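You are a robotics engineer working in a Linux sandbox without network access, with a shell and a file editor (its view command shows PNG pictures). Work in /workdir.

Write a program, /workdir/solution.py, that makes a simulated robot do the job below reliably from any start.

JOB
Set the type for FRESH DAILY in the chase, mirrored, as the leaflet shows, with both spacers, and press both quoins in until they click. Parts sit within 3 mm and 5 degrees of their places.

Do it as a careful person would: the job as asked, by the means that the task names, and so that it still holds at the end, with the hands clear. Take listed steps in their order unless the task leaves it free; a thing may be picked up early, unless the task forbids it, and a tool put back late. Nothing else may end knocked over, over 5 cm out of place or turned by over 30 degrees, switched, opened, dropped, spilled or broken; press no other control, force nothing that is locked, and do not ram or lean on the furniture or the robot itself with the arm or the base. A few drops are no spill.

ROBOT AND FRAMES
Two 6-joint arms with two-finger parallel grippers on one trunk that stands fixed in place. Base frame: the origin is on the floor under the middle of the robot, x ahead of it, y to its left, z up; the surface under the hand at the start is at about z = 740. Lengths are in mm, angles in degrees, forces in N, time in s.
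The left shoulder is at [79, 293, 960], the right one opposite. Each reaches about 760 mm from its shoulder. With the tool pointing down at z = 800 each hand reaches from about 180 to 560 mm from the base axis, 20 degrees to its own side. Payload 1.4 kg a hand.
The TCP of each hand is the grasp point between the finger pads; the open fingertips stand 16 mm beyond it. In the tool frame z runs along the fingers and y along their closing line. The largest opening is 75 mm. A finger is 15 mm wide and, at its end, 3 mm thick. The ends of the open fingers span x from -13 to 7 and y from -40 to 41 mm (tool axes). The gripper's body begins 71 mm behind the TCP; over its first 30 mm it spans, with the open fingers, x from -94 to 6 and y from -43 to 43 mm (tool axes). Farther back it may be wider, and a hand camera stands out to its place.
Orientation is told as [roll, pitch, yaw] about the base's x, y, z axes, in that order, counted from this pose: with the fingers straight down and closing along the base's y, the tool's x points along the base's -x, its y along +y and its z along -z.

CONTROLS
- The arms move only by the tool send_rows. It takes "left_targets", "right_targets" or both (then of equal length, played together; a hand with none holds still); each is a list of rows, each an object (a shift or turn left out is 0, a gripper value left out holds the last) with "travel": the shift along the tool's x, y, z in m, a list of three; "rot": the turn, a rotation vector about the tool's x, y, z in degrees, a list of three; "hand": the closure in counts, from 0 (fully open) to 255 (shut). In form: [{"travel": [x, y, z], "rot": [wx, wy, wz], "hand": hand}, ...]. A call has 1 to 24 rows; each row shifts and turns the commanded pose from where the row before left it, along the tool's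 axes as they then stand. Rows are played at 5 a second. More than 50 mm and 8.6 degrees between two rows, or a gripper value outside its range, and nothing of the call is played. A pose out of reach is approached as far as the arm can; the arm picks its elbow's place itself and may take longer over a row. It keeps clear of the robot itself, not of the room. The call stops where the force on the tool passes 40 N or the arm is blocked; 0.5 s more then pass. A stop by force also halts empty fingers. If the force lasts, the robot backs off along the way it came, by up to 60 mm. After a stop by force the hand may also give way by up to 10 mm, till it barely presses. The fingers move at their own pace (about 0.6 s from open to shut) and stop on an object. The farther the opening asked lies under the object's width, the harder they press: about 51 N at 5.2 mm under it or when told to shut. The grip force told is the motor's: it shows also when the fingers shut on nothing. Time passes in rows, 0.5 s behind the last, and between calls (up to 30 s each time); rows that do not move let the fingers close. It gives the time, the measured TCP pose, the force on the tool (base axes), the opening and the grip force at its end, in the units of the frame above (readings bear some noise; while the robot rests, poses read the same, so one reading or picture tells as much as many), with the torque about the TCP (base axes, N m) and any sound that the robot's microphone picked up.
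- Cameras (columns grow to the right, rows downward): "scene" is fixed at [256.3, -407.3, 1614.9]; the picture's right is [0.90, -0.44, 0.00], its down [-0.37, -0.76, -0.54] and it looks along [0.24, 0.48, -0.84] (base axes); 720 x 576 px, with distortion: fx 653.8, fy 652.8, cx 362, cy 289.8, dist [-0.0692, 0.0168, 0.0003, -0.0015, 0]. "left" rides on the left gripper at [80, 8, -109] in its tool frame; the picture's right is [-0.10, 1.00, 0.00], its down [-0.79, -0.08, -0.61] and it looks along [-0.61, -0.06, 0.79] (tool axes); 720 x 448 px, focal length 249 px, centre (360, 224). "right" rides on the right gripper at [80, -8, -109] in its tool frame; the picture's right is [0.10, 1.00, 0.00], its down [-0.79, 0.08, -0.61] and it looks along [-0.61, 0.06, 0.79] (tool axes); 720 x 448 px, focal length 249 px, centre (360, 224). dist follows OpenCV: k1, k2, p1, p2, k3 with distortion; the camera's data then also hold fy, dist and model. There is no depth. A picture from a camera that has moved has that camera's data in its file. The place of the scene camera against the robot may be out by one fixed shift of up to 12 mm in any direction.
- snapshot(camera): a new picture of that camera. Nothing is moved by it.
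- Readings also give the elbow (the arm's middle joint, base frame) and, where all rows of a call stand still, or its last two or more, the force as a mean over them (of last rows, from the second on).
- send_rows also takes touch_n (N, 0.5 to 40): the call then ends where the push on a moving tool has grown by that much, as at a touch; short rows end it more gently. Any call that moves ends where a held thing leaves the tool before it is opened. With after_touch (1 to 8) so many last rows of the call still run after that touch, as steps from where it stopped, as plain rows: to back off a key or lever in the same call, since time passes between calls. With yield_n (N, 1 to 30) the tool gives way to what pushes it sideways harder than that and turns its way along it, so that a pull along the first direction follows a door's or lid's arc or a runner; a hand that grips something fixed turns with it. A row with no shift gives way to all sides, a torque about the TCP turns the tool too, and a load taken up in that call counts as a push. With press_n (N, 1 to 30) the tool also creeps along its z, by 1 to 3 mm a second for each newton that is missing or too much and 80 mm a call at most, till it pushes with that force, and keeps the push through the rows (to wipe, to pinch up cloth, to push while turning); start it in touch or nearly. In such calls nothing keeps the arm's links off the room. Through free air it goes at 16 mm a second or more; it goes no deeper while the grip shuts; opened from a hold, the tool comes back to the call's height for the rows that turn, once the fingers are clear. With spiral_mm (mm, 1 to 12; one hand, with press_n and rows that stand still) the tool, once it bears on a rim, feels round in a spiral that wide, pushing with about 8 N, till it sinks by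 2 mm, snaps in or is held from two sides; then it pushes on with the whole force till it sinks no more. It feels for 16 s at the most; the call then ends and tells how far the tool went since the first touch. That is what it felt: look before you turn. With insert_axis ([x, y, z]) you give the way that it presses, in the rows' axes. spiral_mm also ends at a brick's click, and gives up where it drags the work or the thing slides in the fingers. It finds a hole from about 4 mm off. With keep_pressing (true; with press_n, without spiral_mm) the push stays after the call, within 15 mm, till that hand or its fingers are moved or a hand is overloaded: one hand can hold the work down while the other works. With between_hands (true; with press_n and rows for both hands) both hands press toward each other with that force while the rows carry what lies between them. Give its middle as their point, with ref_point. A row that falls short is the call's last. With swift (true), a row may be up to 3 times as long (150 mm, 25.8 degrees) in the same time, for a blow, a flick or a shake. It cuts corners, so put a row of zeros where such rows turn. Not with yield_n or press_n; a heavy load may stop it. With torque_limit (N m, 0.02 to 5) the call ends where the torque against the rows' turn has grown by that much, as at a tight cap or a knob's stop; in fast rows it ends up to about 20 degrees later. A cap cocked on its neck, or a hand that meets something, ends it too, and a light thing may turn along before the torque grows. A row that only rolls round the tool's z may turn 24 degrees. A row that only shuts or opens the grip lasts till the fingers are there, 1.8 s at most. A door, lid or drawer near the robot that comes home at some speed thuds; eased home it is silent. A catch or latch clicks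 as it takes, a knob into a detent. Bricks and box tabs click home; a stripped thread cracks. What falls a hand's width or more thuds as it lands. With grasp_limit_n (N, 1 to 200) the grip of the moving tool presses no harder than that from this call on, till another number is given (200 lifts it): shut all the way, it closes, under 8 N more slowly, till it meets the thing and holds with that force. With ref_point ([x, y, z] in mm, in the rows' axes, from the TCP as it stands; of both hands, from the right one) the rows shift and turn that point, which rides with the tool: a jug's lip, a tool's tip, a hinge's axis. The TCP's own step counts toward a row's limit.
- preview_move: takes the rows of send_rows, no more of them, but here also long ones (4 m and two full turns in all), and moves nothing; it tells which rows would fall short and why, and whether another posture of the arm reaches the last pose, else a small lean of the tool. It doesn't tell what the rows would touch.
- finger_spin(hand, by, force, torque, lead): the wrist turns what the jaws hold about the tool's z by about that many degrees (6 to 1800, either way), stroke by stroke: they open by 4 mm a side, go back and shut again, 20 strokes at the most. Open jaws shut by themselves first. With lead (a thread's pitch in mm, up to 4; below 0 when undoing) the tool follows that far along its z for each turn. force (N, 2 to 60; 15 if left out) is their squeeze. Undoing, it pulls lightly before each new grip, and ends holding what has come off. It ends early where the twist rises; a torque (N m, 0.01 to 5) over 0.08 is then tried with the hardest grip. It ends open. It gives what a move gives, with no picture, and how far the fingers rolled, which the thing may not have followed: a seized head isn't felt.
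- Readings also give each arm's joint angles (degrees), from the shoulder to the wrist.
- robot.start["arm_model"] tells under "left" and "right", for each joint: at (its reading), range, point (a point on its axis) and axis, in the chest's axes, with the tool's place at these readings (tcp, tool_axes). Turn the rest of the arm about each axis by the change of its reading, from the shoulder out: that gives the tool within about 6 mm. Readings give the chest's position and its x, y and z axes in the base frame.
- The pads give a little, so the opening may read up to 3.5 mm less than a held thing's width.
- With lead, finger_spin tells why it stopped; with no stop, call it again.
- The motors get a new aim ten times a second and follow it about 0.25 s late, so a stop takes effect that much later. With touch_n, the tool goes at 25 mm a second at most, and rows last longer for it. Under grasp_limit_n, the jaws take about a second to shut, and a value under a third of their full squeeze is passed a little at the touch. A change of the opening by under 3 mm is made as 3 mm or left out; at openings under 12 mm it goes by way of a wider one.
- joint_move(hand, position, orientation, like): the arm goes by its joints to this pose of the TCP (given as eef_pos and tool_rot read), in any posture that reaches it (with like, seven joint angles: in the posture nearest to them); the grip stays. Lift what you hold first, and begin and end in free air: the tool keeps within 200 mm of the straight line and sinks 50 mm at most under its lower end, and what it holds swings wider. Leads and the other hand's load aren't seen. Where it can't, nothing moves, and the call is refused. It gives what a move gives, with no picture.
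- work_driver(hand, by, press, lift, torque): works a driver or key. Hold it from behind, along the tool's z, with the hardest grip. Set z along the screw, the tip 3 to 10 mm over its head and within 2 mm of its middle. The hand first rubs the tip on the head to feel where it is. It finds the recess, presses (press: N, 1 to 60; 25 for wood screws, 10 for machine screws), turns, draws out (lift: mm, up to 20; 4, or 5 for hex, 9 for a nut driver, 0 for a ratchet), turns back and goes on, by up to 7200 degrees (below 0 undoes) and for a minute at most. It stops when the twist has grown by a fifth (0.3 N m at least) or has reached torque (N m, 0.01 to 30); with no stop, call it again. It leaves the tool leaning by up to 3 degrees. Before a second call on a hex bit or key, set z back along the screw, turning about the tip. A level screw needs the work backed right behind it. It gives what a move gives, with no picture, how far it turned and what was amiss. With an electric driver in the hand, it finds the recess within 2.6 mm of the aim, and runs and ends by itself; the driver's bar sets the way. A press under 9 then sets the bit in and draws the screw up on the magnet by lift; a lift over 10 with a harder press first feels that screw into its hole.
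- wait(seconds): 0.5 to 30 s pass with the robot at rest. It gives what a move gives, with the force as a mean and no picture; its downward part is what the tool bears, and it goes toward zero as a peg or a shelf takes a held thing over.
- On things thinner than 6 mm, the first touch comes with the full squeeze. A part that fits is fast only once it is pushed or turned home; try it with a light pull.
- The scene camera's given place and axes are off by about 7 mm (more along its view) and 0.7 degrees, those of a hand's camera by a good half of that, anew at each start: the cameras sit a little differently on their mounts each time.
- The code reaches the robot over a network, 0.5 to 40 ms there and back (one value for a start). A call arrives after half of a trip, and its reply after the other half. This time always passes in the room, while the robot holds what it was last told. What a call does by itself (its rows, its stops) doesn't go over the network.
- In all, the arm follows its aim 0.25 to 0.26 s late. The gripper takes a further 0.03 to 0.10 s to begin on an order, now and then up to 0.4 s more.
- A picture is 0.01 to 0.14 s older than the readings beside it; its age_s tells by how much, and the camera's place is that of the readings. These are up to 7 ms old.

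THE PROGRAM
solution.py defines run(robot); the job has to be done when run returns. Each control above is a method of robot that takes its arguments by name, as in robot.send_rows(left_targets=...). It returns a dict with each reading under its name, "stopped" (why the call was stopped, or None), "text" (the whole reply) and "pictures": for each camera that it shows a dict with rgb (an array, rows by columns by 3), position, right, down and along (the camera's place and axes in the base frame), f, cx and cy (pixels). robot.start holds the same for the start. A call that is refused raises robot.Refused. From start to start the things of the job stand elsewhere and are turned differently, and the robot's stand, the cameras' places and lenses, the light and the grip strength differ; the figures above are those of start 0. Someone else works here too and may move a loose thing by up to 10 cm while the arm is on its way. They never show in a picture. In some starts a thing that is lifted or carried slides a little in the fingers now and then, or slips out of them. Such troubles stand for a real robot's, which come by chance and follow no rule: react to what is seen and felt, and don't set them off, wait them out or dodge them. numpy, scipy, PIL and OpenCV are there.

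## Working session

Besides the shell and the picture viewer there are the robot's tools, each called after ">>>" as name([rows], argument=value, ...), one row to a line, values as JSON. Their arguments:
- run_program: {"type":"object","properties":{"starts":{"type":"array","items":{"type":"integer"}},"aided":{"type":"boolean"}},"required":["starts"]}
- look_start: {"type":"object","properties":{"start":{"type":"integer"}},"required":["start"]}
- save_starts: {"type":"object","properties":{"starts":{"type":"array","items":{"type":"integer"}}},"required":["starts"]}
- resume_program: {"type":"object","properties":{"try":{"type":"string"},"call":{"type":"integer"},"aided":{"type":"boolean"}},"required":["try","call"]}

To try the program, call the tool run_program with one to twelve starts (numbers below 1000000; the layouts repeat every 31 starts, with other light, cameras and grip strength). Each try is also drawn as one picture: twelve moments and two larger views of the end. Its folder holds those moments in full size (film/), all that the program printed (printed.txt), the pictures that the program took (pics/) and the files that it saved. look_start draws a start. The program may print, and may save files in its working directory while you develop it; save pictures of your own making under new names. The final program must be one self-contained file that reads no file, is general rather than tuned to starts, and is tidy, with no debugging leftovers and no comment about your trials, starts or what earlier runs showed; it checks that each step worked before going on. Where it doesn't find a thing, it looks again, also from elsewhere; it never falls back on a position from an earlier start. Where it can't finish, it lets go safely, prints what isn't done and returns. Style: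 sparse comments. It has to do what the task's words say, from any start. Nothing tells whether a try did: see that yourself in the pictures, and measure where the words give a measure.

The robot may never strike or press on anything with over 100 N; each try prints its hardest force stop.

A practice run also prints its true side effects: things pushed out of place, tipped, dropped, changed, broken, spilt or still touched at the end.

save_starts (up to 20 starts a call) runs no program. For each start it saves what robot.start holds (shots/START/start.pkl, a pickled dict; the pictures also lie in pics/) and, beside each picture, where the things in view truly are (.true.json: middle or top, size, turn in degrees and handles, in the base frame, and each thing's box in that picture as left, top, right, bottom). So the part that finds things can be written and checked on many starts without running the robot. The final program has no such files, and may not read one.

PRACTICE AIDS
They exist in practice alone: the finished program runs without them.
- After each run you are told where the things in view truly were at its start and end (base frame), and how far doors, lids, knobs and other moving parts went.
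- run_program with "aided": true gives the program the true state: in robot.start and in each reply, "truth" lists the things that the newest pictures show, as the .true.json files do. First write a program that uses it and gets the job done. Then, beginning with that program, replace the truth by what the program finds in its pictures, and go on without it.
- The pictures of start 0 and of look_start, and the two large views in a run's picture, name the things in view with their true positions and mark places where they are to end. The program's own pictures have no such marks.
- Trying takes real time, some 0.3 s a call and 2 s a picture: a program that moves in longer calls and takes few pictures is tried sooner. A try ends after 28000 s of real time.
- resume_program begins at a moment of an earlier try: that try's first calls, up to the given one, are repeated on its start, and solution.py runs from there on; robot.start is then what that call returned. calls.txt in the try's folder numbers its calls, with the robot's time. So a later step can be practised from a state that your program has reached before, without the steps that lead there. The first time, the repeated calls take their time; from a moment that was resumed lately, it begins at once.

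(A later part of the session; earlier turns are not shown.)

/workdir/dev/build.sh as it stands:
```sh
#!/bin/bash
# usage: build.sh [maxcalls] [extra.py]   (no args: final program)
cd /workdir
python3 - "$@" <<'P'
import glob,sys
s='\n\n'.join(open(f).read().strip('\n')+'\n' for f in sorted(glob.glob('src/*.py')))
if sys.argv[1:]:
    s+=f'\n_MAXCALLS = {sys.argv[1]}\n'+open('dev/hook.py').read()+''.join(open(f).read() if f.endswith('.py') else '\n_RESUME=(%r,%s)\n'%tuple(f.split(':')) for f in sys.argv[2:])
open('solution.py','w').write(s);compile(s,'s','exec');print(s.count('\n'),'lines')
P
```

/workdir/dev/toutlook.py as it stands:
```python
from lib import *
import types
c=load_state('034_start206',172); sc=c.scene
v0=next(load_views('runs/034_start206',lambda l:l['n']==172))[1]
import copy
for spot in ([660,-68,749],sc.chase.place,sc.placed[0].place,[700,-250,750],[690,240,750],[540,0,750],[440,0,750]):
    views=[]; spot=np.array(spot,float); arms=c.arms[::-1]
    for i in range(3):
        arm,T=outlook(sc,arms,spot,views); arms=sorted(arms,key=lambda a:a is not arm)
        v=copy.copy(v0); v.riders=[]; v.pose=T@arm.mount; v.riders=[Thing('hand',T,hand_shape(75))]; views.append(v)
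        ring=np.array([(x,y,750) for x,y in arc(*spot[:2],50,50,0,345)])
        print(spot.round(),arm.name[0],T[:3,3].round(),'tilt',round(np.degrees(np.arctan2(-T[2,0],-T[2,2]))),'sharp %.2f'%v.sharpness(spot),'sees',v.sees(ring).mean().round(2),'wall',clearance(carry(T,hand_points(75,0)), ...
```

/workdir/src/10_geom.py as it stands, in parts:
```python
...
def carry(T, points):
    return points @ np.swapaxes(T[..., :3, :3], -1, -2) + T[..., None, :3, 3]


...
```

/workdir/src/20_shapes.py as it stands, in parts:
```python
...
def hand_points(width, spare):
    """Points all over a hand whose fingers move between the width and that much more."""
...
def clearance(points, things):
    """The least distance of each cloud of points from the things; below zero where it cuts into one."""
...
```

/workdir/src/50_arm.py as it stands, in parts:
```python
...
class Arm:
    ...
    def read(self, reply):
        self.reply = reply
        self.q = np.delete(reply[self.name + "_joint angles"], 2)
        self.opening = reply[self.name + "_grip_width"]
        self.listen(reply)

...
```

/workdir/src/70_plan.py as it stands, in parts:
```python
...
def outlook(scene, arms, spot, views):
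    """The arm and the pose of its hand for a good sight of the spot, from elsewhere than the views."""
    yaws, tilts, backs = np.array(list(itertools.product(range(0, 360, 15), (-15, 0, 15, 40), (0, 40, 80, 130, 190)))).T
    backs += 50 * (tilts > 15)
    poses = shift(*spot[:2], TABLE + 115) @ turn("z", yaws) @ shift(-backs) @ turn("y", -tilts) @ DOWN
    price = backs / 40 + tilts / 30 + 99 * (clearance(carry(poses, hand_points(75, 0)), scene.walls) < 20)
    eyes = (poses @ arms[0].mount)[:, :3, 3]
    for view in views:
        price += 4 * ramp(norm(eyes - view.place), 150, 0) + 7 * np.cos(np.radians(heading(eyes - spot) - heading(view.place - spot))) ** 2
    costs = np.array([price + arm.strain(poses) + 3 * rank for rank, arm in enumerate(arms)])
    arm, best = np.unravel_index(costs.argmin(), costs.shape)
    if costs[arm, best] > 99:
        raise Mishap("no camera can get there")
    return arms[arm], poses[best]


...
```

```bash
cd /workdir && cat src/60_scene.py
```

```text
# ---------------------------------------------------------------- what is known of the table

LEAFLET_LEAN = 28.0


def mismatch(thing, pose):
    """Distance and angle between a thing and a pose, whichever way round it fits best."""
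    steps = np.array([between(thing.pose @ S, pose) for S in thing.shape.symmetries])
    return norm(steps[0, :3]), norm(steps[:, 3:]).min()


def sole(part):
    """Points round the bottom of a part."""
    rest = rest_of(part.pose)
    a, b, c = abs(rest[:3, :3]) @ part.shape.half
    ring = np.array([(a, b, -c), (-a, b, -c), (-a, -b, -c), (a, -b, -c)])
    return carry(part.pose @ inv(rest), np.linspace(ring, np.roll(ring, 1, 0), 10, endpoint=False).reshape(-1, 3))


def heel(kind, pose):
    """The height of the highest point of a part's bottom."""
    return sole(Thing(kind, pose))[:, 2].max()


def settled(part, floor):
    """The pose in which a part comes to lie flat."""
    R = levelled(part.pose)[:3, :3]
    return frame(R, (*sole(part).mean(0)[:2], floor + abs(R[2]) @ part.shape.half))


def perches(kind, pose, swings):
    """The poses of a part that has one end on the bed and the other, swung by these angles, on the rim."""
    half = SHAPES[kind].half
    for end, swing in itertools.product((0, 180), swings):
        foot = turn("z", end + 90 * half.argmax()) @ shift(half.max(), 0, -half[2])
        yield pose @ foot @ turn("z", swing) @ turn("y", np.degrees((RIM - BED) / (2 * half.max() - 3))) @ inv(foot)


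def agreement(things):
    return (sum(t.seen * t.support for t in things) + 2) / (sum(t.seen for t in things) + 4)


class Scene:
    def __init__(self):
        self.chase = None
        self.loose, self.placed, self.lost, self.walls = [], [], [], []
        self.bare = np.zeros(CELLS.shape[:2], bool)

    @property
    def forme(self):
        return [self.chase, *self.placed] if self.chase else []

    @property
    def things(self):
        return self.forme + self.loose

    def in_view(self, view, share=0.7):
        return [t for t in self.loose if view.sharpness(t.place) > 0.35 and view.sees(t.corners()).mean() >= share]

    def align(self, view, groups, radius):
        """Roughly lay the groups of things over the picture by moving the view."""
        matches = [(*best_shift(view, group, self.things, radius), 1 + 2 * (self.chase in group)) for group in groups]
        matches = [match for match in matches if match[2] > 0.15]
        if not matches:
            return
        shifts, points, scores, weights = map(np.array, zip(*matches))
        targets, prior = view.project(points) + shifts, view.pose
        info = stiffness([radius / 4] * 3 + [radius / 16] * 3)
        for scale in np.geomspace(radius, 4, 8):
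            miss, *nudged = view.project(points + 0.01 * np.eye(4, 3, -1)[:, None]) - targets
            slope = np.moveaxis(nudged - miss, 0, -1) * -100
            A = np.concatenate([slope, np.radians(np.cross((points - view.place)[:, None], slope))], -1).reshape(-1, 6)
            weight = np.repeat(scores * weights / (1 + (norm(miss) / scale) ** 2) ** 2, 2)
            gradient = A.T @ (weight * miss.ravel()) + info @ between(prior, view.pose)
            view.pose = moved(view.pose, -np.linalg.solve(A.T @ (weight[:, None] * A) + info, gradient))

    def fit(self, view, play):
        """Fit the view, and the loose things within their play; tells how well the picture bears that out."""
        loose = self.in_view(view)
        before = [t.pose for t in loose]
        for thing in loose:
            thing.info = stiffness([play, play, 0.01, 0.01, 0.01, 3])
        view.info = stiffness([5, 5, 5, 2, 2, 2])
        adjust([view], loose + self.forme, self.loose)
        for thing, pose in zip(loose, before):
            if thing.support < 0.35:
                thing.pose = pose
        return agreement(loose + self.forme)

    def guesses(self, view, radius):
        """Sets the view to one likely pose after another."""
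        prior, forme = view.pose, [self.forme] * bool(self.chase)
        loose = [[t] for t in sorted(self.in_view(view), key=lambda t: -view.sharpness(t.place))]
        for groups, rise in ((loose + forme, 0), (forme, 0), (loose[:3], 0), ([], 0), (forme or loose, 7), (forme or loose, -7)):
            view.pose = shift(z=rise) @ prior
            self.align(view, groups, radius)
            yield view.pose

    def register(self, view, radius):
        before, trials = [t.pose for t in self.loose], []
        for _ in self.guesses(view, radius):
            trials.append((self.fit(view, 2), view.pose))
            for thing, pose in zip(self.loose, before):
                thing.pose = pose
            if trials[-1][0] > 0.68:
                break
        view.pose = max(trials, key=lambda trial: trial[0])[1]
        self.fit(view, 2)

    def look(self, arm, radius=30):
        """Take a picture, find out where the hand is, and bring the list of things up to date."""
        view = arm.picture()
        self.register(view, radius)
        if not any(t.support > 0.4 for t in self.in_view(view) + self.forme):
            view.pose = arm.pose @ arm.mount
            self.merge(view)
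            self.fit(view, 30)
        if not self.chase:
            self.note_chase(view)
        self.merge(view)
        self.fit(view, 2)
        arm.locate(view, learn=sum(t.seen * (t.support > 0.4) for t in self.in_view(view) + self.forme) > 100)
        for spacer in (t for t in self.in_view(view, 0.4) if "spacer" in t.kind and t.support > 0.4):
            if view.sharpness(spacer.place) > 0.6 and not (self.chase and self.on_chase(spacer)):
                find_ends(view, spacer, self.things)
        for quoin in (t for t in self.in_view(view, 1) if t.kind == "quoin" and t.support > 0.4):
            quoin.boss += boss_evidence(view, quoin, RESTS[0], self.things) - boss_evidence(view, quoin, RESTS[3], self.things)
            if quoin.boss < 0:
                quoin.pose, quoin.boss = quoin.pose @ shift(z=-BOSS) @ turn("x", 180), -quoin.boss
        near = norm(CELLS - view.place) < 2.6 * (view.place[2] - TABLE)
        self.bare |= near & view.sees(CELLS) & (view.shows(CELLS, BARE) > 0.5)
        return view

    def overlap(self, part):
        """How far a part cuts into the others beyond what measuring explains. The long spacer gives way to all."""
        others = [t for t in self.forme if t is not part and t.kind != "long spacer"]
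        return max(0, -1 - clearance(sole(part) + 5 * UP, others))

    def refit(self, view, part, before):
        """Search round about for a part in the chase that may have been pushed."""
        home, offsets, fits = self.chase.pose @ part.slot.pose, (0, -6, 6, -12, 12), []
        if part.kind == "long spacer":
            guesses = [home @ shift(x) @ turn("z", 0.8 * yaw) for x in offsets for yaw in offsets]
        else:
            guesses = [home @ shift(x, y) for x in offsets[:3] for y in offsets if part.kind != "short spacer"]
        for part.pose, part.info in [(before, None), (home, None), *((pose, LEVEL) for pose in (part.pose, *guesses))]:
            adjust([view], [part], [t for t in self.things if t is not part], (1.5,) if part.info is None else (8, 4, 2.5, 1.5))
            surprise = 0.1 * ramp(max(mismatch(part, before)), 1, 4) + 0.12 * self.overlap(part)
            fits.append((agreement([part]) - surprise, part.pose, part.support, part.seen))
        _, part.pose, part.support, part.seen = max(fits, key=lambda fit: fit[0])

    def measure_forme(self, view):
        """Find where the parts in the chase now lie; one that is not found lying flat counts as lost."""
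        before = {part: part.pose for part in self.placed}
        for part in self.placed:
            part.info = stiffness([1.5, 1.5, 0.02, 0.02, 0.02, 2])
        view.info = stiffness([2, 2, 2, 1, 1, 1])
        adjust([view], self.forme, self.loose)
        for part in sorted(self.placed, key=lambda t: t.kind == "long spacer"):
            if part.seen > 12 and part.support < 0.5 or self.overlap(part):
                self.refit(view, part, before[part])
            hemmed_in = part.kind == "short spacer" and len(self.placed) > 2
            if part.seen > 25 and part.support < 0.3 and not hemmed_in:
                self.placed.remove(part)
                self.lost.append(part)

    def relief(self, things):
        """The height of whatever lies on the table, by the millimetre; very high where there is no table."""
        heights = np.full(int(CELL) * np.array(CELLS.shape[1::-1]), TABLE + 300, np.float32)
        table = CELLS[cv2.morphologyEx(np.uint8(self.bare), cv2.MORPH_OPEN, np.ones((3, 3))) > 0]
        bed = carry(self.chase.pose, CORNERS * (*CHASE_IN, BED))
        for points in [table, self.chase.corners(), bed] + [t.corners() for t in things + self.walls if t is not self.chase]:
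            paint(heights, points[:, :2] - CELLS[0, 0, :2], points[:, 2].max())
        return cv2.erode(heights, np.ones((5, 5)))

    def on_chase(self, thing):
        return (abs(carry(inv(self.chase.pose), sole(thing))[:, :2]) < np.add(CHASE_IN, 8)).all(1).any()

    def behind_chase(self, places):
        """Which places a hand can only reach across the top of the type."""
        offset = places - self.chase.place
        return (offset[..., 0] > CHASE_OUT[0]) & (abs(offset[..., 1]) < CHASE_OUT[1] + 40)

    def note_chase(self, view):
        chase = find_chase(view)
        if chase:
            yaw = (heading(chase.pose[:3, 0]) + 90) % 180 - 90
            place = view.ground(view.project(chase.place), TABLE)
            self.chase = Thing("chase", shift(*place) @ turn("z", yaw))
            self.chase.info = LEVEL
            self.fit(view, 5)

    def merge(self, view):
        """Add the parts that are new or are read better now, and strike out those that have gone."""
        whole, found = self.in_view(view, 1), find_parts(view, self.forme)
        twinned = [t for t in self.in_view(view) if any(new.kind == t.kind for new in found)]
        gone = [t for t in self.loose if t in whole + twinned and t.support < 0.25 and t.seen > 15]
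        for new in found:
            if self.chase and (abs(carry(inv(self.chase.pose), new.place)[0, :2]) < CHASE_OUT).all():
                continue  # a patch of the bright bed can look like a quoin
            ray = unit(new.place - view.place)
            apart = {t: norm((np.eye(3) - 0.8 * (t.kind == new.kind) * np.outer(ray, ray)) @ (t.place - new.place)) for t in self.loose}
            old = min(apart, key=apart.get, default=None)
            if old and apart[old] < 15:
                same = old.kind == new.kind and (mismatch(old, new.pose)[1] < 15 or old.kind == "quoin"
                                                 and mismatch(old, new.pose @ turn("x", 180))[1] < 15)
                tipped = not old.flat or old.kind in (*TYPE_CASE, "short spacer") and old.pose[2, 2] < 0.5
                better = new.clarity * new.score ** 3 > old.clarity * old.score ** 3 and not tipped
                if same and better:
                    old.clarity, old.score = new.clarity, new.score
                if same and not tipped and old in whole and new.support > old.support + 0.25:
                    old.pose = shift(*(new.place - old.place)[:2]) @ old.pose
                if old not in gone and (same or not better):
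                    continue
                self.loose.remove(old)
            self.loose.append(new)
        self.lost += gone
        spacers = [t.kind for t in self.placed if "spacer" in t.kind]
        self.loose = [t for t in self.loose if t not in gone and t.kind not in spacers]

    def track(self, arm):
        """Take a picture after a small move and find out where the hand is."""
        view, trials = arm.picture(), []
        setting = arm.held and norm(self.chase.place - arm.held.place) < 130
        things = self.forme + ([] if setting else self.in_view(view, 0.25))
        for _ in itertools.chain([view.pose], self.guesses(view, 24)):
            view.info = stiffness([2.5, 2.5, 2.5, 0.6, 0.6, 0.6])
            adjust([view], things, self.loose, (7, 4, 2.5, 1.5))
            trials.append((agreement(things), view.pose))
            if trials[-1][0] > 0.6:
                break
        else:
            view.pose = max(trials, key=lambda trial: trial[0])[1]
            adjust([view], things, self.loose, (2.5, 1.5))
        if agreement(things) > 0.35:
            arm.locate(view)
        elif arm.held and not setting:
            view.pose = arm.pose @ arm.mount
        else:
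            raise Mishap("the picture does not show what it should")
        return view

    def note_leaflet(self):
        """Put a leaning wall where the bare table ends behind the chase."""
        bare = cv2.morphologyEx(np.uint8(self.bare), cv2.MORPH_OPEN, np.ones((3, 3))) > 0
        ends = CELLS[len(bare) - 1 - bare[::-1].argmax(0), np.arange(bare.shape[1])][bare.any(0)]
        guesses = self.chase.pose @ shift(np.arange(90, 230, 4)[:, None]) @ turn("z", np.arange(-24, 25, 2))
        local = carry(inv(guesses.reshape(-1, 4, 4)), ends)
        close = ramp(abs(local[..., 0]), 14, 4) * (abs(local[..., 1]) < 300)
        best = close.sum(1).argmax()
        span = local[best, close[best] > 0, 1]
        if len(span) > 8:
            middle, half = span.max() - 215, np.array([40, 245, 170])
            pose = guesses.reshape(-1, 4, 4)[best] @ shift(y=middle) @ turn("y", LEAFLET_LEAN) @ shift(half[0], 0, half[2])
            self.walls = [Thing("leaflet", pose, bar_shape(half, BRIGHT))]

    def free_spots(self, part, anchors):
        """For each anchor, a place near it with room for the part and the fingers."""
        things = [t for t in self.things if t is not part] + self.walls
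        table = self.bare | (clearance(CELLS[:, :, None] + 3 * UP, self.things + [part]) < 20)
        table = cv2.morphologyEx(np.uint8(table), cv2.MORPH_CLOSE, np.ones((3, 3)))
        free = np.pad(table & (clearance(CELLS[:, :, None] + 3 * UP, things) > 3), 1)
        room = cv2.distanceTransform(free, cv2.DIST_L2, 5)[1:-1, 1:-1] * CELL - 5 - norm(part.shape.half[:2])
        room[self.behind_chase(CELLS)] = 0
        merit = np.where(room > 5, 6 * np.minimum(room, 35), -np.inf)
        best = {np.argmax(merit - norm(CELLS[..., :2] - anchor[:2])) for anchor in anchors}
        return [CELLS.reshape(-1, 3)[i] for i in sorted(best) if room.flat[i] > 5]
```

```bash
cd /workdir && python3 - <<'P'
s=open('src/70_plan.py').read()
a="    price = backs / 40 + tilts / 30 + 99 * (clearance(carry(poses, hand_points(75, 0)), scene.walls) < 20)\n"
assert a in s
print('ok')
P
python3 dev/toutlook.py
```

```text
ok
[660. -68. 749.] r [573. -91. 855.] tilt 40 sharp 0.55 sees 1.0 wall 99.0 [22. 47. 73. 21. 97.  5.]
[660. -68. 749.] r [ 595. -181.  855.] tilt 40 sharp 0.41 sees 1.0 wall 99.0 [  6.  55.  58.  42.  60. -47.]
[660. -68. 749.] l [568.  24. 855.] tilt 40 sharp 0.43 sees 1.0 wall 99.0 [ 27.  52.  63.  24.  80. -15.]
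[571. -19. 740.] r [528. -44. 855.] tilt 40 sharp 0.82 sees 1.0 wall 99.0 [27. 43. 82. 17. 90. -3.]
[571. -19. 740.] l [546.  24. 855.] tilt 40 sharp 0.85 sees 1.0 wall 99.0 [ 26.  50.  66.  27.  71. -28.]
[571. -19. 740.] l [523.  -6. 855.] tilt 40 sharp 0.85 sees 1.0 wall 99.0 [ 37.  46.  74.  19. 105.  16.]
[573. -73. 754.] r [530. -98. 855.] tilt 40 sharp 0.76 sees 1.0 wall 99.0 [21. 38. 90. 14. 86. -8.]
[573. -73. 754.] l [538. -38. 855.] tilt 40 sharp 0.79 sees 1.0 wall 99.0 [34. 53. 62. 23. 85. -9.]
[573. -73. 754.] l [539.  52. 855.] tilt 40 sharp 0.42 sees 1.0 wall 99.0 [ 22.  52.  62.  38.  61. -47.]
[ 700. -250.  750.] r [ 650. -250.  855.] tilt 40 sharp 0.77 sees 1.0 wall 99.0 [ 5. 57. 56. 29. 95.  3.]
[ 700. -250.  750.] r [ 608. -342.  855.] tilt 40 sharp 0.41 sees 1.0 wall 99.0 [-11.  54.  59.  42.  59. -48.]
[ 700. -250.  750.] r [ 587. -185.  855.] tilt 40 sharp 0.41 sees 1.0 wall 99.0 [ 17.  52.  64.  38. 120.  39.]
[690. 240. 750.] l [640. 240. 855.] tilt 40 sharp 0.81 sees 1.0 wall 99.0 [ 8. 53. 61. 23. 97.  5.]
[690. 240. 750.] l [598. 332. 855.] tilt 40 sharp 0.43 sees 1.0 wall 99.0 [ -8.  53.  60.  39.  61. -47.]
[690. 240. 750.] l [612. 195. 855.] tilt 40 sharp 0.57 sees 1.0 wall 99.0 [ 17.  55.  57.  35. 120.  38.]
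[540.   0. 750.] r [497. -25. 855.] tilt 40 sharp 0.78 sees 1.0 wall 99.0 [31. 39. 88. 14. 93. -0.]
[540.   0. 750.] l [515.  43. 855.] tilt 40 sharp 0.81 sees 1.0 wall 99.0 [ 25.  42.  81.  20.  70. -29.]
[540.   0. 750.] l [463.  21. 855.] tilt 15 sharp 0.69 sees 1.0 wall 99.0 [35. 53. 55. 55. 97. 19.]
[440.   0. 750.] r [440.   0. 855.] tilt -15 sharp 1.06 sees 1.0 wall 99.0 [ 27.  52.  62.  64.  76. 102.]
[440.   0. 750.] r [405. -20. 855.] tilt 15 sharp 0.87 sees 1.0 wall 99.0 [37. 43. 73. 51. 93.  6.]
[440.   0. 750.] r [440.   0. 855.] tilt -15 sharp 1.06 sees 1.0 wall 99.0 [  45.   53.   61.   65.  105. -105.]
```

```bash
cd /workdir && for p in 2 3 4; do python3 - $p <<'P'
import sys,re
s=open('src/70_plan.py').read()
s=re.sub(r"price = backs / 40 \+ tilts / 30( \+ \d \* \(tilts > 15\))?", "price = backs / 40 + tilts / 30 + %s * (tilts > 15)"%sys.argv[1], s)
open('src/70_plan.py','w').write(s)
P
echo price $p; python3 dev/toutlook.py | cut -c1-75; done
```

```text
price 2
[660. -68. 749.] r [ 476. -117.  855.] tilt 15 sharp 0.38 sees 1.0 wall 99.
[660. -68. 749.] r [ 526. -202.  855.] tilt 15 sharp 0.38 sees 1.0 wall 99.
[660. -68. 749.] l [568.  24. 855.] tilt 40 sharp 0.43 sees 1.0 wall 99.0 [
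[571. -19. 740.] r [459. -84. 855.] tilt 15 sharp 0.51 sees 1.0 wall 99.0 [
[571. -19. 740.] l [479.  73. 855.] tilt 15 sharp 0.53 sees 1.0 wall 99.0 [
[571. -19. 740.] l [522. 164. 855.] tilt 15 sharp 0.40 sees 1.0 wall 99.0 [
[573. -73. 754.] r [ 504. -113.  855.] tilt 15 sharp 0.67 sees 1.0 wall 99.
[573. -73. 754.] r [447. -40. 855.] tilt 15 sharp 0.50 sees 1.0 wall 99.0 [
[573. -73. 754.] r [ 560. -122.  855.] tilt 40 sharp 0.76 sees 1.0 wall 99.
[ 700. -250.  750.] r [ 650. -250.  855.] tilt 40 sharp 0.77 sees 1.0 wall 
[ 700. -250.  750.] r [ 535. -345.  855.] tilt 15 sharp 0.38 sees 1.0 wall 
[ 700. -250.  750.] r [ 587. -185.  855.] tilt 40 sharp 0.41 sees 1.0 wall 
[690. 240. 750.] l [640. 240. 855.] tilt 40 sharp 0.81 sees 1.0 wall 99.0 [
[690. 240. 750.] l [525. 335. 855.] tilt 15 sharp 0.39 sees 1.0 wall 99.0 [
[690. 240. 750.] l [525. 145. 855.] tilt 15 sharp 0.39 sees 1.0 wall 99.0 [
[540.   0. 750.] r [427. -65. 855.] tilt 15 sharp 0.51 sees 1.0 wall 99.0 [
[540.   0. 750.] l [483.  57. 855.] tilt 15 sharp 0.69 sees 1.0 wall 99.0 [
[540.   0. 750.] l [506. 126. 855.] tilt 15 sharp 0.52 sees 1.0 wall 99.0 [
[440.   0. 750.] r [440.   0. 855.] tilt -15 sharp 1.06 sees 1.0 wall 99.0 
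[440.   0. 750.] r [405. -20. 855.] tilt 15 sharp 0.87 sees 1.0 wall 99.0 [
[440.   0. 750.] r [440.   0. 855.] tilt -15 sharp 1.06 sees 1.0 wall 99.0 
price 3
[660. -68. 749.] r [ 476. -117.  855.] tilt 15 sharp 0.38 sees 1.0 wall 99.
[660. -68. 749.] r [ 526. -202.  855.] tilt 15 sharp 0.38 sees 1.0 wall 99.
[660. -68. 749.] l [568.  24. 855.] tilt 40 sharp 0.43 sees 1.0 wall 99.0 [
[571. -19. 740.] r [459. -84. 855.] tilt 15 sharp 0.51 sees 1.0 wall 99.0 [
[571. -19. 740.] l [479.  73. 855.] tilt 15 sharp 0.53 sees 1.0 wall 99.0 [
[571. -19. 740.] l [522. 164. 855.] tilt 15 sharp 0.40 sees 1.0 wall 99.0 [
[573. -73. 754.] r [ 504. -113.  855.] tilt 15 sharp 0.67 sees 1.0 wall 99.
[573. -73. 754.] r [447. -40. 855.] tilt 15 sharp 0.50 sees 1.0 wall 99.0 [
[573. -73. 754.] r [ 524. -257.  855.] tilt 15 sharp 0.37 sees 1.0 wall 99.
[ 700. -250.  750.] r [ 510. -250.  855.] tilt 15 sharp 0.38 sees 1.0 wall 
[ 700. -250.  750.] r [ 535. -345.  855.] tilt 15 sharp 0.38 sees 1.0 wall 
[ 700. -250.  750.] r [ 587. -185.  855.] tilt 40 sharp 0.41 sees 1.0 wall 
[690. 240. 750.] l [506. 289. 855.] tilt 15 sharp 0.39 sees 1.0 wall 99.0 [
[690. 240. 750.] l [525. 145. 855.] tilt 15 sharp 0.39 sees 1.0 wall 99.0 [
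[690. 240. 750.] l [598. 332. 855.] tilt 40 sharp 0.43 sees 1.0 wall 99.0 [
[540.   0. 750.] r [427. -65. 855.] tilt 15 sharp 0.51 sees 1.0 wall 99.0 [
[540.   0. 750.] l [483.  57. 855.] tilt 15 sharp 0.69 sees 1.0 wall 99.0 [
[540.   0. 750.] l [506. 126. 855.] tilt 15 sharp 0.52 sees 1.0 wall 99.0 [
[440.   0. 750.] r [440.   0. 855.] tilt -15 sharp 1.06 sees 1.0 wall 99.0 
[440.   0. 750.] r [405. -20. 855.] tilt 15 sharp 0.87 sees 1.0 wall 99.0 [
[440.   0. 750.] r [440.   0. 855.] tilt -15 sharp 1.06 sees 1.0 wall 99.0 
price 4
[660. -68. 749.] r [ 476. -117.  855.] tilt 15 sharp 0.38 sees 1.0 wall 99.
[660. -68. 749.] r [ 526. -202.  855.] tilt 15 sharp 0.38 sees 1.0 wall 99.
[660. -68. 749.] l [568.  24. 855.] tilt 40 sharp 0.43 sees 1.0 wall 99.0 [
[571. -19. 740.] r [459. -84. 855.] tilt 15 sharp 0.51 sees 1.0 wall 99.0 [
[571. -19. 740.] l [479.  73. 855.] tilt 15 sharp 0.53 sees 1.0 wall 99.0 [
[571. -19. 740.] l [522. 164. 855.] tilt 15 sharp 0.40 sees 1.0 wall 99.0 [
[573. -73. 754.] r [ 504. -113.  855.] tilt 15 sharp 0.67 sees 1.0 wall 99.
[573. -73. 754.] r [447. -40. 855.] tilt 15 sharp 0.50 sees 1.0 wall 99.0 [
[573. -73. 754.] r [ 524. -257.  855.] tilt 15 sharp 0.37 sees 1.0 wall 99.
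[ 700. -250.  750.] r [ 510. -250.  855.] tilt 15 sharp 0.38 sees 1.0 wall 
[ 700. -250.  750.] r [ 535. -345.  855.] tilt 15 sharp 0.38 sees 1.0 wall 
[ 700. -250.  750.] r [ 587. -185.  855.] tilt 40 sharp 0.41 sees 1.0 wall 
[690. 240. 750.] l [506. 289. 855.] tilt 15 sharp 0.39 sees 1.0 wall 99.0 [
[690. 240. 750.] l [525. 145. 855.] tilt 15 sharp 0.39 sees 1.0 wall 99.0 [
[690. 240. 750.] l [598. 332. 855.] tilt 40 sharp 0.43 sees 1.0 wall 99.0 [
[540.   0. 750.] r [427. -65. 855.] tilt 15 sharp 0.51 sees 1.0 wall 99.0 [
[540.   0. 750.] l [483.  57. 855.] tilt 15 sharp 0.69 sees 1.0 wall 99.0 [
[540.   0. 750.] l [506. 126. 855.] tilt 15 sharp 0.52 sees 1.0 wall 99.0 [
[440.   0. 750.] r [440.   0. 855.] tilt -15 sharp 1.06 sees 1.0 wall 99.0 
[440.   0. 750.] r [405. -20. 855.] tilt 15 sharp 0.87 sees 1.0 wall 99.0 [
[440.   0. 750.] r [440.   0. 855.] tilt -15 sharp 1.06 sees 1.0 wall 99.0 
```

```bash
cd /workdir && python3 - <<'P'
import sys,re
s=open('src/70_plan.py').read()
old=s[s.index("    price = backs / 40"):s.index("    eyes = (poses")]
new="""    price = backs / 40 + tilts / 30 + 2 * (tilts > 15) + 2 * (backs > 150)
    price += 99 * (clearance(carry(poses, hand_points(75, 0)), scene.walls) < 20)
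"""
open('src/70_plan.py','w').write(s.replace(old,new))
P
sed -n 178,196p src/70_plan.py; python3 dev/toutlook.py | cut -c1-75
```

```text
def outlook(scene, arms, spot, views):
    """The arm and the pose of its hand for a good sight of the spot, from elsewhere than the views."""
    yaws, tilts, backs = np.array(list(itertools.product(range(0, 360, 15), (-15, 0, 15, 40), (0, 40, 80, 130, 190)))).T
    backs += 50 * (tilts > 15)
    poses = shift(*spot[:2], TABLE + 115) @ turn("z", yaws) @ shift(-backs) @ turn("y", -tilts) @ DOWN
    price = backs / 40 + tilts / 30 + 2 * (tilts > 15) + 2 * (backs > 150)
    price += 99 * (clearance(carry(poses, hand_points(75, 0)), scene.walls) < 20)
    eyes = (poses @ arms[0].mount)[:, :3, 3]
    for view in views:
        price += 4 * ramp(norm(eyes - view.place), 150, 0) + 7 * np.cos(np.radians(heading(eyes - spot) - heading(view.place - spot))) ** 2
    costs = np.array([price + arm.strain(poses) + 3 * rank for rank, arm in enumerate(arms)])
    arm, best = np.unravel_index(costs.argmin(), costs.shape)
    if costs[arm, best] > 99:
        raise Mishap("no camera can get there")
    return arms[arm], poses[best]


def pointing(scene, arms, spots, end):
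[660. -68. 749.] r [573. -91. 855.] tilt 40 sharp 0.55 sees 1.0 wall 99.0 [
[660. -68. 749.] r [ 595. -181.  855.] tilt 40 sharp 0.41 sees 1.0 wall 99.
[660. -68. 749.] l [568.  24. 855.] tilt 40 sharp 0.43 sees 1.0 wall 99.0 [
[571. -19. 740.] r [459. -84. 855.] tilt 15 sharp 0.51 sees 1.0 wall 99.0 [
[571. -19. 740.] l [479.  73. 855.] tilt 15 sharp 0.53 sees 1.0 wall 99.0 [
[571. -19. 740.] l [446.  14. 855.] tilt 15 sharp 0.53 sees 1.0 wall 99.0 [
[573. -73. 754.] r [ 504. -113.  855.] tilt 15 sharp 0.67 sees 1.0 wall 99.
[573. -73. 754.] r [447. -40. 855.] tilt 15 sharp 0.50 sees 1.0 wall 99.0 [
[573. -73. 754.] r [ 560. -122.  855.] tilt 40 sharp 0.76 sees 1.0 wall 99.
[ 700. -250.  750.] r [ 650. -250.  855.] tilt 40 sharp 0.77 sees 1.0 wall 
[ 700. -250.  750.] r [ 608. -342.  855.] tilt 40 sharp 0.41 sees 1.0 wall 
[ 700. -250.  750.] r [ 587. -185.  855.] tilt 40 sharp 0.41 sees 1.0 wall 
[690. 240. 750.] l [640. 240. 855.] tilt 40 sharp 0.81 sees 1.0 wall 99.0 [
[690. 240. 750.] l [598. 332. 855.] tilt 40 sharp 0.43 sees 1.0 wall 99.0 [
[690. 240. 750.] l [612. 195. 855.] tilt 40 sharp 0.57 sees 1.0 wall 99.0 [
[540.   0. 750.] r [427. -65. 855.] tilt 15 sharp 0.51 sees 1.0 wall 99.0 [
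[540.   0. 750.] l [483.  57. 855.] tilt 15 sharp 0.69 sees 1.0 wall 99.0 [
[540.   0. 750.] l [506. 126. 855.] tilt 15 sharp 0.52 sees 1.0 wall 99.0 [
[440.   0. 750.] r [440.   0. 855.] tilt -15 sharp 1.06 sees 1.0 wall 99.0 
[440.   0. 750.] r [405. -20. 855.] tilt 15 sharp 0.87 sees 1.0 wall 99.0 [
[440.   0. 750.] r [440.   0. 855.] tilt -15 sharp 1.06 sees 1.0 wall 99.0 
```

```bash
cd /workdir && mkdir -p bak/035 && cp src/*.py bak/035/ && bash dev/build.sh 2200
```

```text
2242 lines
```

>>> run_program(starts=[206,144,51,82,113,175], aided=true)

```text
start 206: the program ran to its end; ended at 1186 s after 1132 calls; force stops 0; side effects: none; picture: runs/035_start206/film.png
truly, at the start (base frame, mm): letter f block middle [704.0, -215.0, 754.0], turned 79.0 degrees; letter r block middle [559.0, 189.0, 754.0], turned 78.0 degrees; letter e block middle [583.0, -211.0, 754.0], turned -77.0 degrees; letter s block middle [525.0, 106.0, 754.0], turned 20.0 degrees; letter h block middle [586.0, 320.0, 754.0], turned 98.0 degrees; letter d block middle [378.0, -36.0, 754.0], turned -24.0 degrees; letter a block middle [469.0, 99.0, 754.0], turned 143.0 degrees; letter i block middle [378.0, -156.0, 754.0], turned 95.0 degrees; letter l block middle [361.0, 238.0, 754.0], turned 75.0 degrees; letter y block middle [494.0, 344.0, 754.0], turned -120.0 degrees; long spacer middle [495.0, -166.0, 746.0], turned -110.0 degrees; short spacer middle [462.0, -12.0, 746.0], turned -38.0 degrees; spring quoin middle [681.0, -80.0, 749.0], turned -13.0 degrees; spring quoin middle [502.0, -284.0, 749.0], turned -103.0 degrees; letter p block middle [395.0, -198.0, 754.0], turned -90.0 degrees; letter t block middle [470.0, 207.0, 754.0], turned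 -96.0 degrees
truly, at the end (base frame, mm): letter f block middle [618.0, -63.0, 762.0], turned -90.0 degrees; letter r block middle [618.0, -39.0, 762.0], turned -90.0 degrees; letter e block middle [618.0, -14.0, 762.0], turned -90.0 degrees; letter s block middle [618.0, 10.0, 762.0], turned 90.0 degrees; letter h block middle [618.0, 37.0, 762.0], turned 89.0 degrees; letter d block middle [563.0, -61.0, 762.0], turned -90.0 degrees; letter a block middle [562.0, -32.0, 762.0], turned -90.0 degrees; letter i block middle [563.0, -10.0, 762.0], turned 90.0 degrees; letter l block middle [563.0, 9.0, 762.0], turned -90.0 degrees; letter y block middle [562.0, 35.0, 762.0], turned -90.0 degrees; long spacer middle [591.0, -9.0, 754.0], turned -90.0 degrees; short spacer middle [591.0, -81.0, 754.0], turned -90.0 degrees; spring quoin middle [613.0, -98.0, 760.0], turned 90.0 degrees; spring quoin middle [567.0, -98.0, 760.0], turned -90.0 degrees; letter p block middle [395.0, -198.0, 754.0], turned -90.0 degrees; letter t block middle [470.0, 207.0, 754.0], turned -96.0 degrees
cpu 106

start 144: the program ran to its end; ended at 1211 s after 1244 calls; force stops 0; side effects: none; picture: runs/035_start144/film.png
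truly, at the start (base frame, mm): letter f block middle [704.0, -215.0, 754.0], turned 79.0 degrees; letter r block middle [559.0, 189.0, 754.0], turned 78.0 degrees; letter e block middle [583.0, -211.0, 754.0], turned -77.0 degrees; letter s block middle [525.0, 106.0, 754.0], turned 20.0 degrees; letter h block middle [586.0, 320.0, 754.0], turned 98.0 degrees; letter d block middle [378.0, -36.0, 754.0], turned -24.0 degrees; letter a block middle [469.0, 99.0, 754.0], turned 143.0 degrees; letter i block middle [378.0, -156.0, 754.0], turned 95.0 degrees; letter l block middle [361.0, 238.0, 754.0], turned 75.0 degrees; letter y block middle [494.0, 344.0, 754.0], turned -120.0 degrees; long spacer middle [495.0, -166.0, 746.0], turned -110.0 degrees; short spacer middle [462.0, -12.0, 746.0], turned -38.0 degrees; spring quoin middle [681.0, -80.0, 749.0], turned -13.0 degrees; spring quoin middle [502.0, -284.0, 749.0], turned -103.0 degrees; letter p block middle [395.0, -198.0, 754.0], turned -90.0 degrees; letter t block middle [470.0, 207.0, 754.0], turned -96.0 degrees
truly, at the end (base frame, mm): letter f block middle [618.0, -63.0, 762.0], turned -90.0 degrees; letter r block middle [618.0, -39.0, 762.0], turned -90.0 degrees; letter e block middle [618.0, -14.0, 762.0], turned -90.0 degrees; letter s block middle [618.0, 10.0, 762.0], turned 90.0 degrees; letter h block middle [618.0, 36.0, 762.0], turned 90.0 degrees; letter d block middle [564.0, -61.0, 762.0], turned -90.0 degrees; letter a block middle [563.0, -32.0, 762.0], turned -90.0 degrees; letter i block middle [564.0, -10.0, 762.0], turned 90.0 degrees; letter l block middle [562.0, 9.0, 762.0], turned -90.0 degrees; letter y block middle [563.0, 36.0, 762.0], turned -90.0 degrees; long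 spacer middle [591.0, -9.0, 754.0], turned -90.0 degrees; short spacer middle [591.0, -81.0, 754.0], turned -90.0 degrees; spring quoin middle [567.0, -98.0, 760.0], turned -90.0 degrees; letter p block middle [395.0, -198.0, 754.0], turned -90.0 degrees; letter t block middle [470.0, 207.0, 754.0], turned -96.0 degrees; green work t-shirt middle [635.0, 603.0, 781.0], its own corners (two of the hem, then the upper outer ends) [[499.0, 647.0, 742.0], [635.0, 621.0, 741.0], [549.0, 526.0, 743.0], [565.0, 681.0, 741.0]], the middle of its top edge [774.0, 594.0, 749.0], 13% lying open
Trying again: the fingers cannot get there
Trying again: the fingers cannot get there
Trying again: the fingers cannot get there
Trying again: the fingers cannot get there
Trying again: F would not go in
Trying again: F would not go in
Trying again: the fingers cannot get there
Trying again: the fingers cannot get there
cpu 95

start 51: the program ran to its end; ended at 1412 s after 1335 calls; force stops 0; side effects: none; picture: runs/035_start51/film.png
truly, at the start (base frame, mm): letter f block middle [704.0, -214.0, 754.0], turned 79.0 degrees; letter r block middle [558.0, 189.0, 754.0], turned 78.0 degrees; letter e block middle [583.0, -211.0, 754.0], turned -77.0 degrees; letter s block middle [525.0, 106.0, 754.0], turned 20.0 degrees; letter h block middle [586.0, 320.0, 754.0], turned 98.0 degrees; letter d block middle [378.0, -36.0, 754.0], turned -24.0 degrees; letter a block middle [469.0, 100.0, 754.0], turned 143.0 degrees; letter i block middle [378.0, -156.0, 754.0], turned 95.0 degrees; letter l block middle [361.0, 239.0, 754.0], turned 75.0 degrees; letter y block middle [494.0, 344.0, 754.0], turned -120.0 degrees; long spacer middle [496.0, -165.0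, 746.0], turned -110.0 degrees; short spacer middle [462.0, -12.0, 746.0], turned -38.0 degrees; spring quoin middle [681.0, -80.0, 749.0], turned -13.0 degrees; spring quoin middle [502.0, -284.0, 749.0], turned -103.0 degrees; letter t block middle [470.0, 207.0, 754.0], turned -96.0 degrees; letter p block middle [395.0, -198.0, 754.0], turned -90.0 degrees
truly, at the end (base frame, mm): letter f block middle [618.0, -63.0, 762.0], turned -90.0 degrees; letter r block middle [618.0, -39.0, 762.0], turned -90.0 degrees; letter e block middle [618.0, -14.0, 762.0], turned -89.0 degrees; letter s block middle [618.0, 10.0, 762.0], turned 91.0 degrees; letter h block middle [618.0, 37.0, 762.0], turned 90.0 degrees; letter d block middle [563.0, -60.0, 762.0], turned -90.0 degrees; letter a block middle [564.0, -32.0, 762.0], turned -90.0 degrees; letter i block middle [562.0, -9.0, 762.0], turned 90.0 degrees; letter l block middle [563.0, 9.0, 762.0], turned -90.0 degrees; letter y block middle [563.0, 36.0, 762.0], turned -90.0 degrees; long spacer middle [591.0, -8.0, 754.0], turned -90.0 degrees; short spacer middle [590.0, -81.0, 754.0], turned -90.0 degrees; spring quoin middle [567.0, -98.0, 760.0], turned 89.0 degrees; spring quoin middle [613.0, -98.0, 760.0], turned -91.0 degrees; letter p block middle [395.0, -198.0, 754.0], turned -90.0 degrees; letter t block middle [470.0, 207.0, 754.0], turned -96.0 degrees
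Trying again: I would not go in
Trying again: I would not go in
cpu 169

start 82: the program ran to its end; ended at 1028 s after 921 calls; force stops 0; side effects: none; picture: runs/035_start82/film.png
truly, at the start (base frame, mm): letter f block middle [704.0, -215.0, 754.0], turned 79.0 degrees; letter r block middle [559.0, 189.0, 754.0], turned 78.0 degrees; letter e block middle [583.0, -211.0, 754.0], turned -77.0 degrees; letter s block middle [525.0, 106.0, 754.0], turned 20.0 degrees; letter h block middle [586.0, 320.0, 754.0], turned 98.0 degrees; letter d block middle [378.0, -36.0, 754.0], turned -24.0 degrees; letter a block middle [469.0, 99.0, 754.0], turned 143.0 degrees; letter i block middle [378.0, -156.0, 754.0], turned 95.0 degrees; letter l block middle [361.0, 238.0, 754.0], turned 75.0 degrees; letter y block middle [494.0, 344.0, 754.0], turned -120.0 degrees; long spacer middle [495.0, -166.0, 746.0], turned -110.0 degrees; short spacer middle [462.0, -12.0, 746.0], turned -38.0 degrees; spring quoin middle [681.0, -80.0, 749.0], turned -13.0 degrees; spring quoin middle [502.0, -284.0, 749.0], turned -103.0 degrees; letter p block middle [395.0, -198.0, 754.0], turned -90.0 degrees; green work t-shirt middle [635.0, 603.0, 781.0], its own corners (two of the hem, then the upper outer ends) [[499.0, 647.0, 742.0], [635.0, 621.0, 741.0], [549.0, 526.0, 743.0], [565.0, 681.0, 741.0]], the middle of its top edge [774.0, 594.0, 749.0], 13% lying open
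truly, at the end (base frame, mm): letter f block middle [618.0, -63.0, 762.0], turned -90.0 degrees; letter r block middle [618.0, -39.0, 762.0], turned -90.0 degrees; letter e block middle [618.0, -14.0, 762.0], turned -90.0 degrees; letter s block middle [618.0, 10.0, 762.0], turned 90.0 degrees; letter h block middle [618.0, 37.0, 762.0], turned 90.0 degrees; letter d block middle [563.0, -61.0, 762.0], turned -90.0 degrees; letter a block middle [564.0, -32.0, 762.0], turned -90.0 degrees; letter i block middle [564.0, -10.0, 762.0], turned 90.0 degrees; letter l block middle [563.0, 9.0, 762.0], turned -90.0 degrees; letter y block middle [562.0, 35.0, 762.0], turned -90.0 degrees; long spacer middle [591.0, -9.0, 754.0], turned -90.0 degrees; short spacer middle [590.0, -81.0, 754.0], turned -90.0 degrees; spring quoin middle [613.0, -98.0, 760.0], turned 90.0 degrees; spring quoin middle [567.0, -98.0, 760.0], turned -90.0 degrees; letter p block middle [395.0, -198.0, 754.0], turned -90.0 degrees; letter t block middle [470.0, 207.0, 754.0], turned -96.0 degrees
cpu 94

start 113: the program ran to its end; ended at 1210 s after 1141 calls; force stops 0; side effects: none; picture: runs/035_start113/film.png
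truly, at the start (base frame, mm): letter f block middle [704.0, -215.0, 754.0], turned 79.0 degrees; letter r block middle [559.0, 189.0, 754.0], turned 78.0 degrees; letter e block middle [583.0, -211.0, 754.0], turned -77.0 degrees; letter s block middle [525.0, 106.0, 754.0], turned 20.0 degrees; letter h block middle [586.0, 320.0, 754.0], turned 98.0 degrees; letter d block middle [378.0, -36.0, 754.0], turned -24.0 degrees; letter a block middle [469.0, 99.0, 754.0], turned 143.0 degrees; letter i block middle [378.0, -156.0, 754.0], turned 95.0 degrees; letter l block middle [361.0, 238.0, 754.0], turned 75.0 degrees; letter y block middle [494.0, 344.0, 754.0], turned -120.0 degrees; long spacer middle [495.0, -166.0, 746.0], turned -110.0 degrees; short spacer middle [462.0, -12.0, 746.0], turned -38.0 degrees; spring quoin middle [681.0, -80.0, 749.0], turned -13.0 degrees; spring quoin middle [502.0, -284.0, 749.0], turned -103.0 degrees; letter t block middle [470.0, 207.0, 754.0], turned -96.0 degrees; letter p block middle [395.0, -198.0, 754.0], turned -90.0 degrees
truly, at the end (base frame, mm): letter f block middle [618.0, -63.0, 762.0], turned -90.0 degrees; letter r block middle [618.0, -39.0, 762.0], turned -90.0 degrees; letter e block middle [618.0, -14.0, 762.0], turned -90.0 degrees; letter s block middle [618.0, 10.0, 762.0], turned 90.0 degrees; letter h block middle [618.0, 37.0, 762.0], turned 90.0 degrees; letter d block middle [562.0, -60.0, 762.0], turned -90.0 degrees; letter a block middle [562.0, -32.0, 762.0], turned -90.0 degrees; letter i block middle [563.0, -10.0, 762.0], turned 90.0 degrees; letter l block middle [562.0, 9.0, 762.0], turned -90.0 degrees; letter y block middle [562.0, 35.0, 762.0], turned -90.0 degrees; long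 spacer middle [591.0, -9.0, 754.0], turned -90.0 degrees; short spacer middle [589.0, -81.0, 754.0], turned -90.0 degrees; spring quoin middle [613.0, -98.0, 760.0], turned 90.0 degrees; spring quoin middle [567.0, -98.0, 760.0], turned -90.0 degrees; letter p block middle [395.0, -198.0, 754.0], turned -90.0 degrees; letter t block middle [470.0, 207.0, 754.0], turned -96.0 degrees
cpu 88

start 175: the program ran to its end; ended at 1153 s after 1130 calls; force stops 0; side effects: none; picture: runs/035_start175/film.png
truly, at the start (base frame, mm): letter f block middle [704.0, -214.0, 754.0], turned 79.0 degrees; letter r block middle [558.0, 189.0, 754.0], turned 78.0 degrees; letter e block middle [583.0, -211.0, 754.0], turned -77.0 degrees; letter s block middle [525.0, 106.0, 754.0], turned 20.0 degrees; letter h block middle [586.0, 320.0, 754.0], turned 98.0 degrees; letter d block middle [378.0, -36.0, 754.0], turned -24.0 degrees; letter a block middle [469.0, 100.0, 754.0], turned 143.0 degrees; letter i block middle [378.0, -156.0, 754.0], turned 95.0 degrees; letter l block middle [361.0, 239.0, 754.0], turned 75.0 degrees; letter y block middle [494.0, 344.0, 754.0], turned -120.0 degrees; long spacer middle [496.0, -165.0, 746.0], turned -110.0 degrees; short spacer middle [462.0, -12.0, 746.0], turned -38.0 degrees; spring quoin middle [681.0, -80.0, 749.0], turned -13.0 degrees; spring quoin middle [502.0, -284.0, 749.0], turned -103.0 degrees; letter t block middle [470.0, 207.0, 754.0], turned -96.0 degrees; letter p block middle [395.0, -198.0, 754.0], turned -90.0 degrees
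truly, at the end (base frame, mm): letter f block middle [618.0, -63.0, 762.0], turned -90.0 degrees; letter r block middle [618.0, -39.0, 762.0], turned -90.0 degrees; letter e block middle [618.0, -14.0, 762.0], turned -90.0 degrees; letter s block middle [618.0, 10.0, 762.0], turned 90.0 degrees; letter h block middle [618.0, 37.0, 762.0], turned 90.0 degrees; letter d block middle [563.0, -60.0, 762.0], turned -90.0 degrees; letter a block middle [563.0, -32.0, 762.0], turned -90.0 degrees; letter i block middle [562.0, -10.0, 762.0], turned 90.0 degrees; letter l block middle [563.0, 9.0, 762.0], turned -90.0 degrees; letter y block middle [562.0, 36.0, 762.0], turned -90.0 degrees; long spacer middle [591.0, -8.0, 754.0], turned -90.0 degrees; short spacer middle [591.0, -81.0, 754.0], turned -90.0 degrees; spring quoin middle [567.0, -98.0, 760.0], turned 90.0 degrees; spring quoin middle [613.0, -98.0, 760.0], turned -90.0 degrees; letter p block middle [395.0, -198.0, 754.0], turned -90.0 degrees; letter t block middle [470.0, 207.0, 754.0], turned -96.0 degrees
Trying again: the quoin did not get to its place
Trying again: the quoin did not get to its place
cpu 96
```

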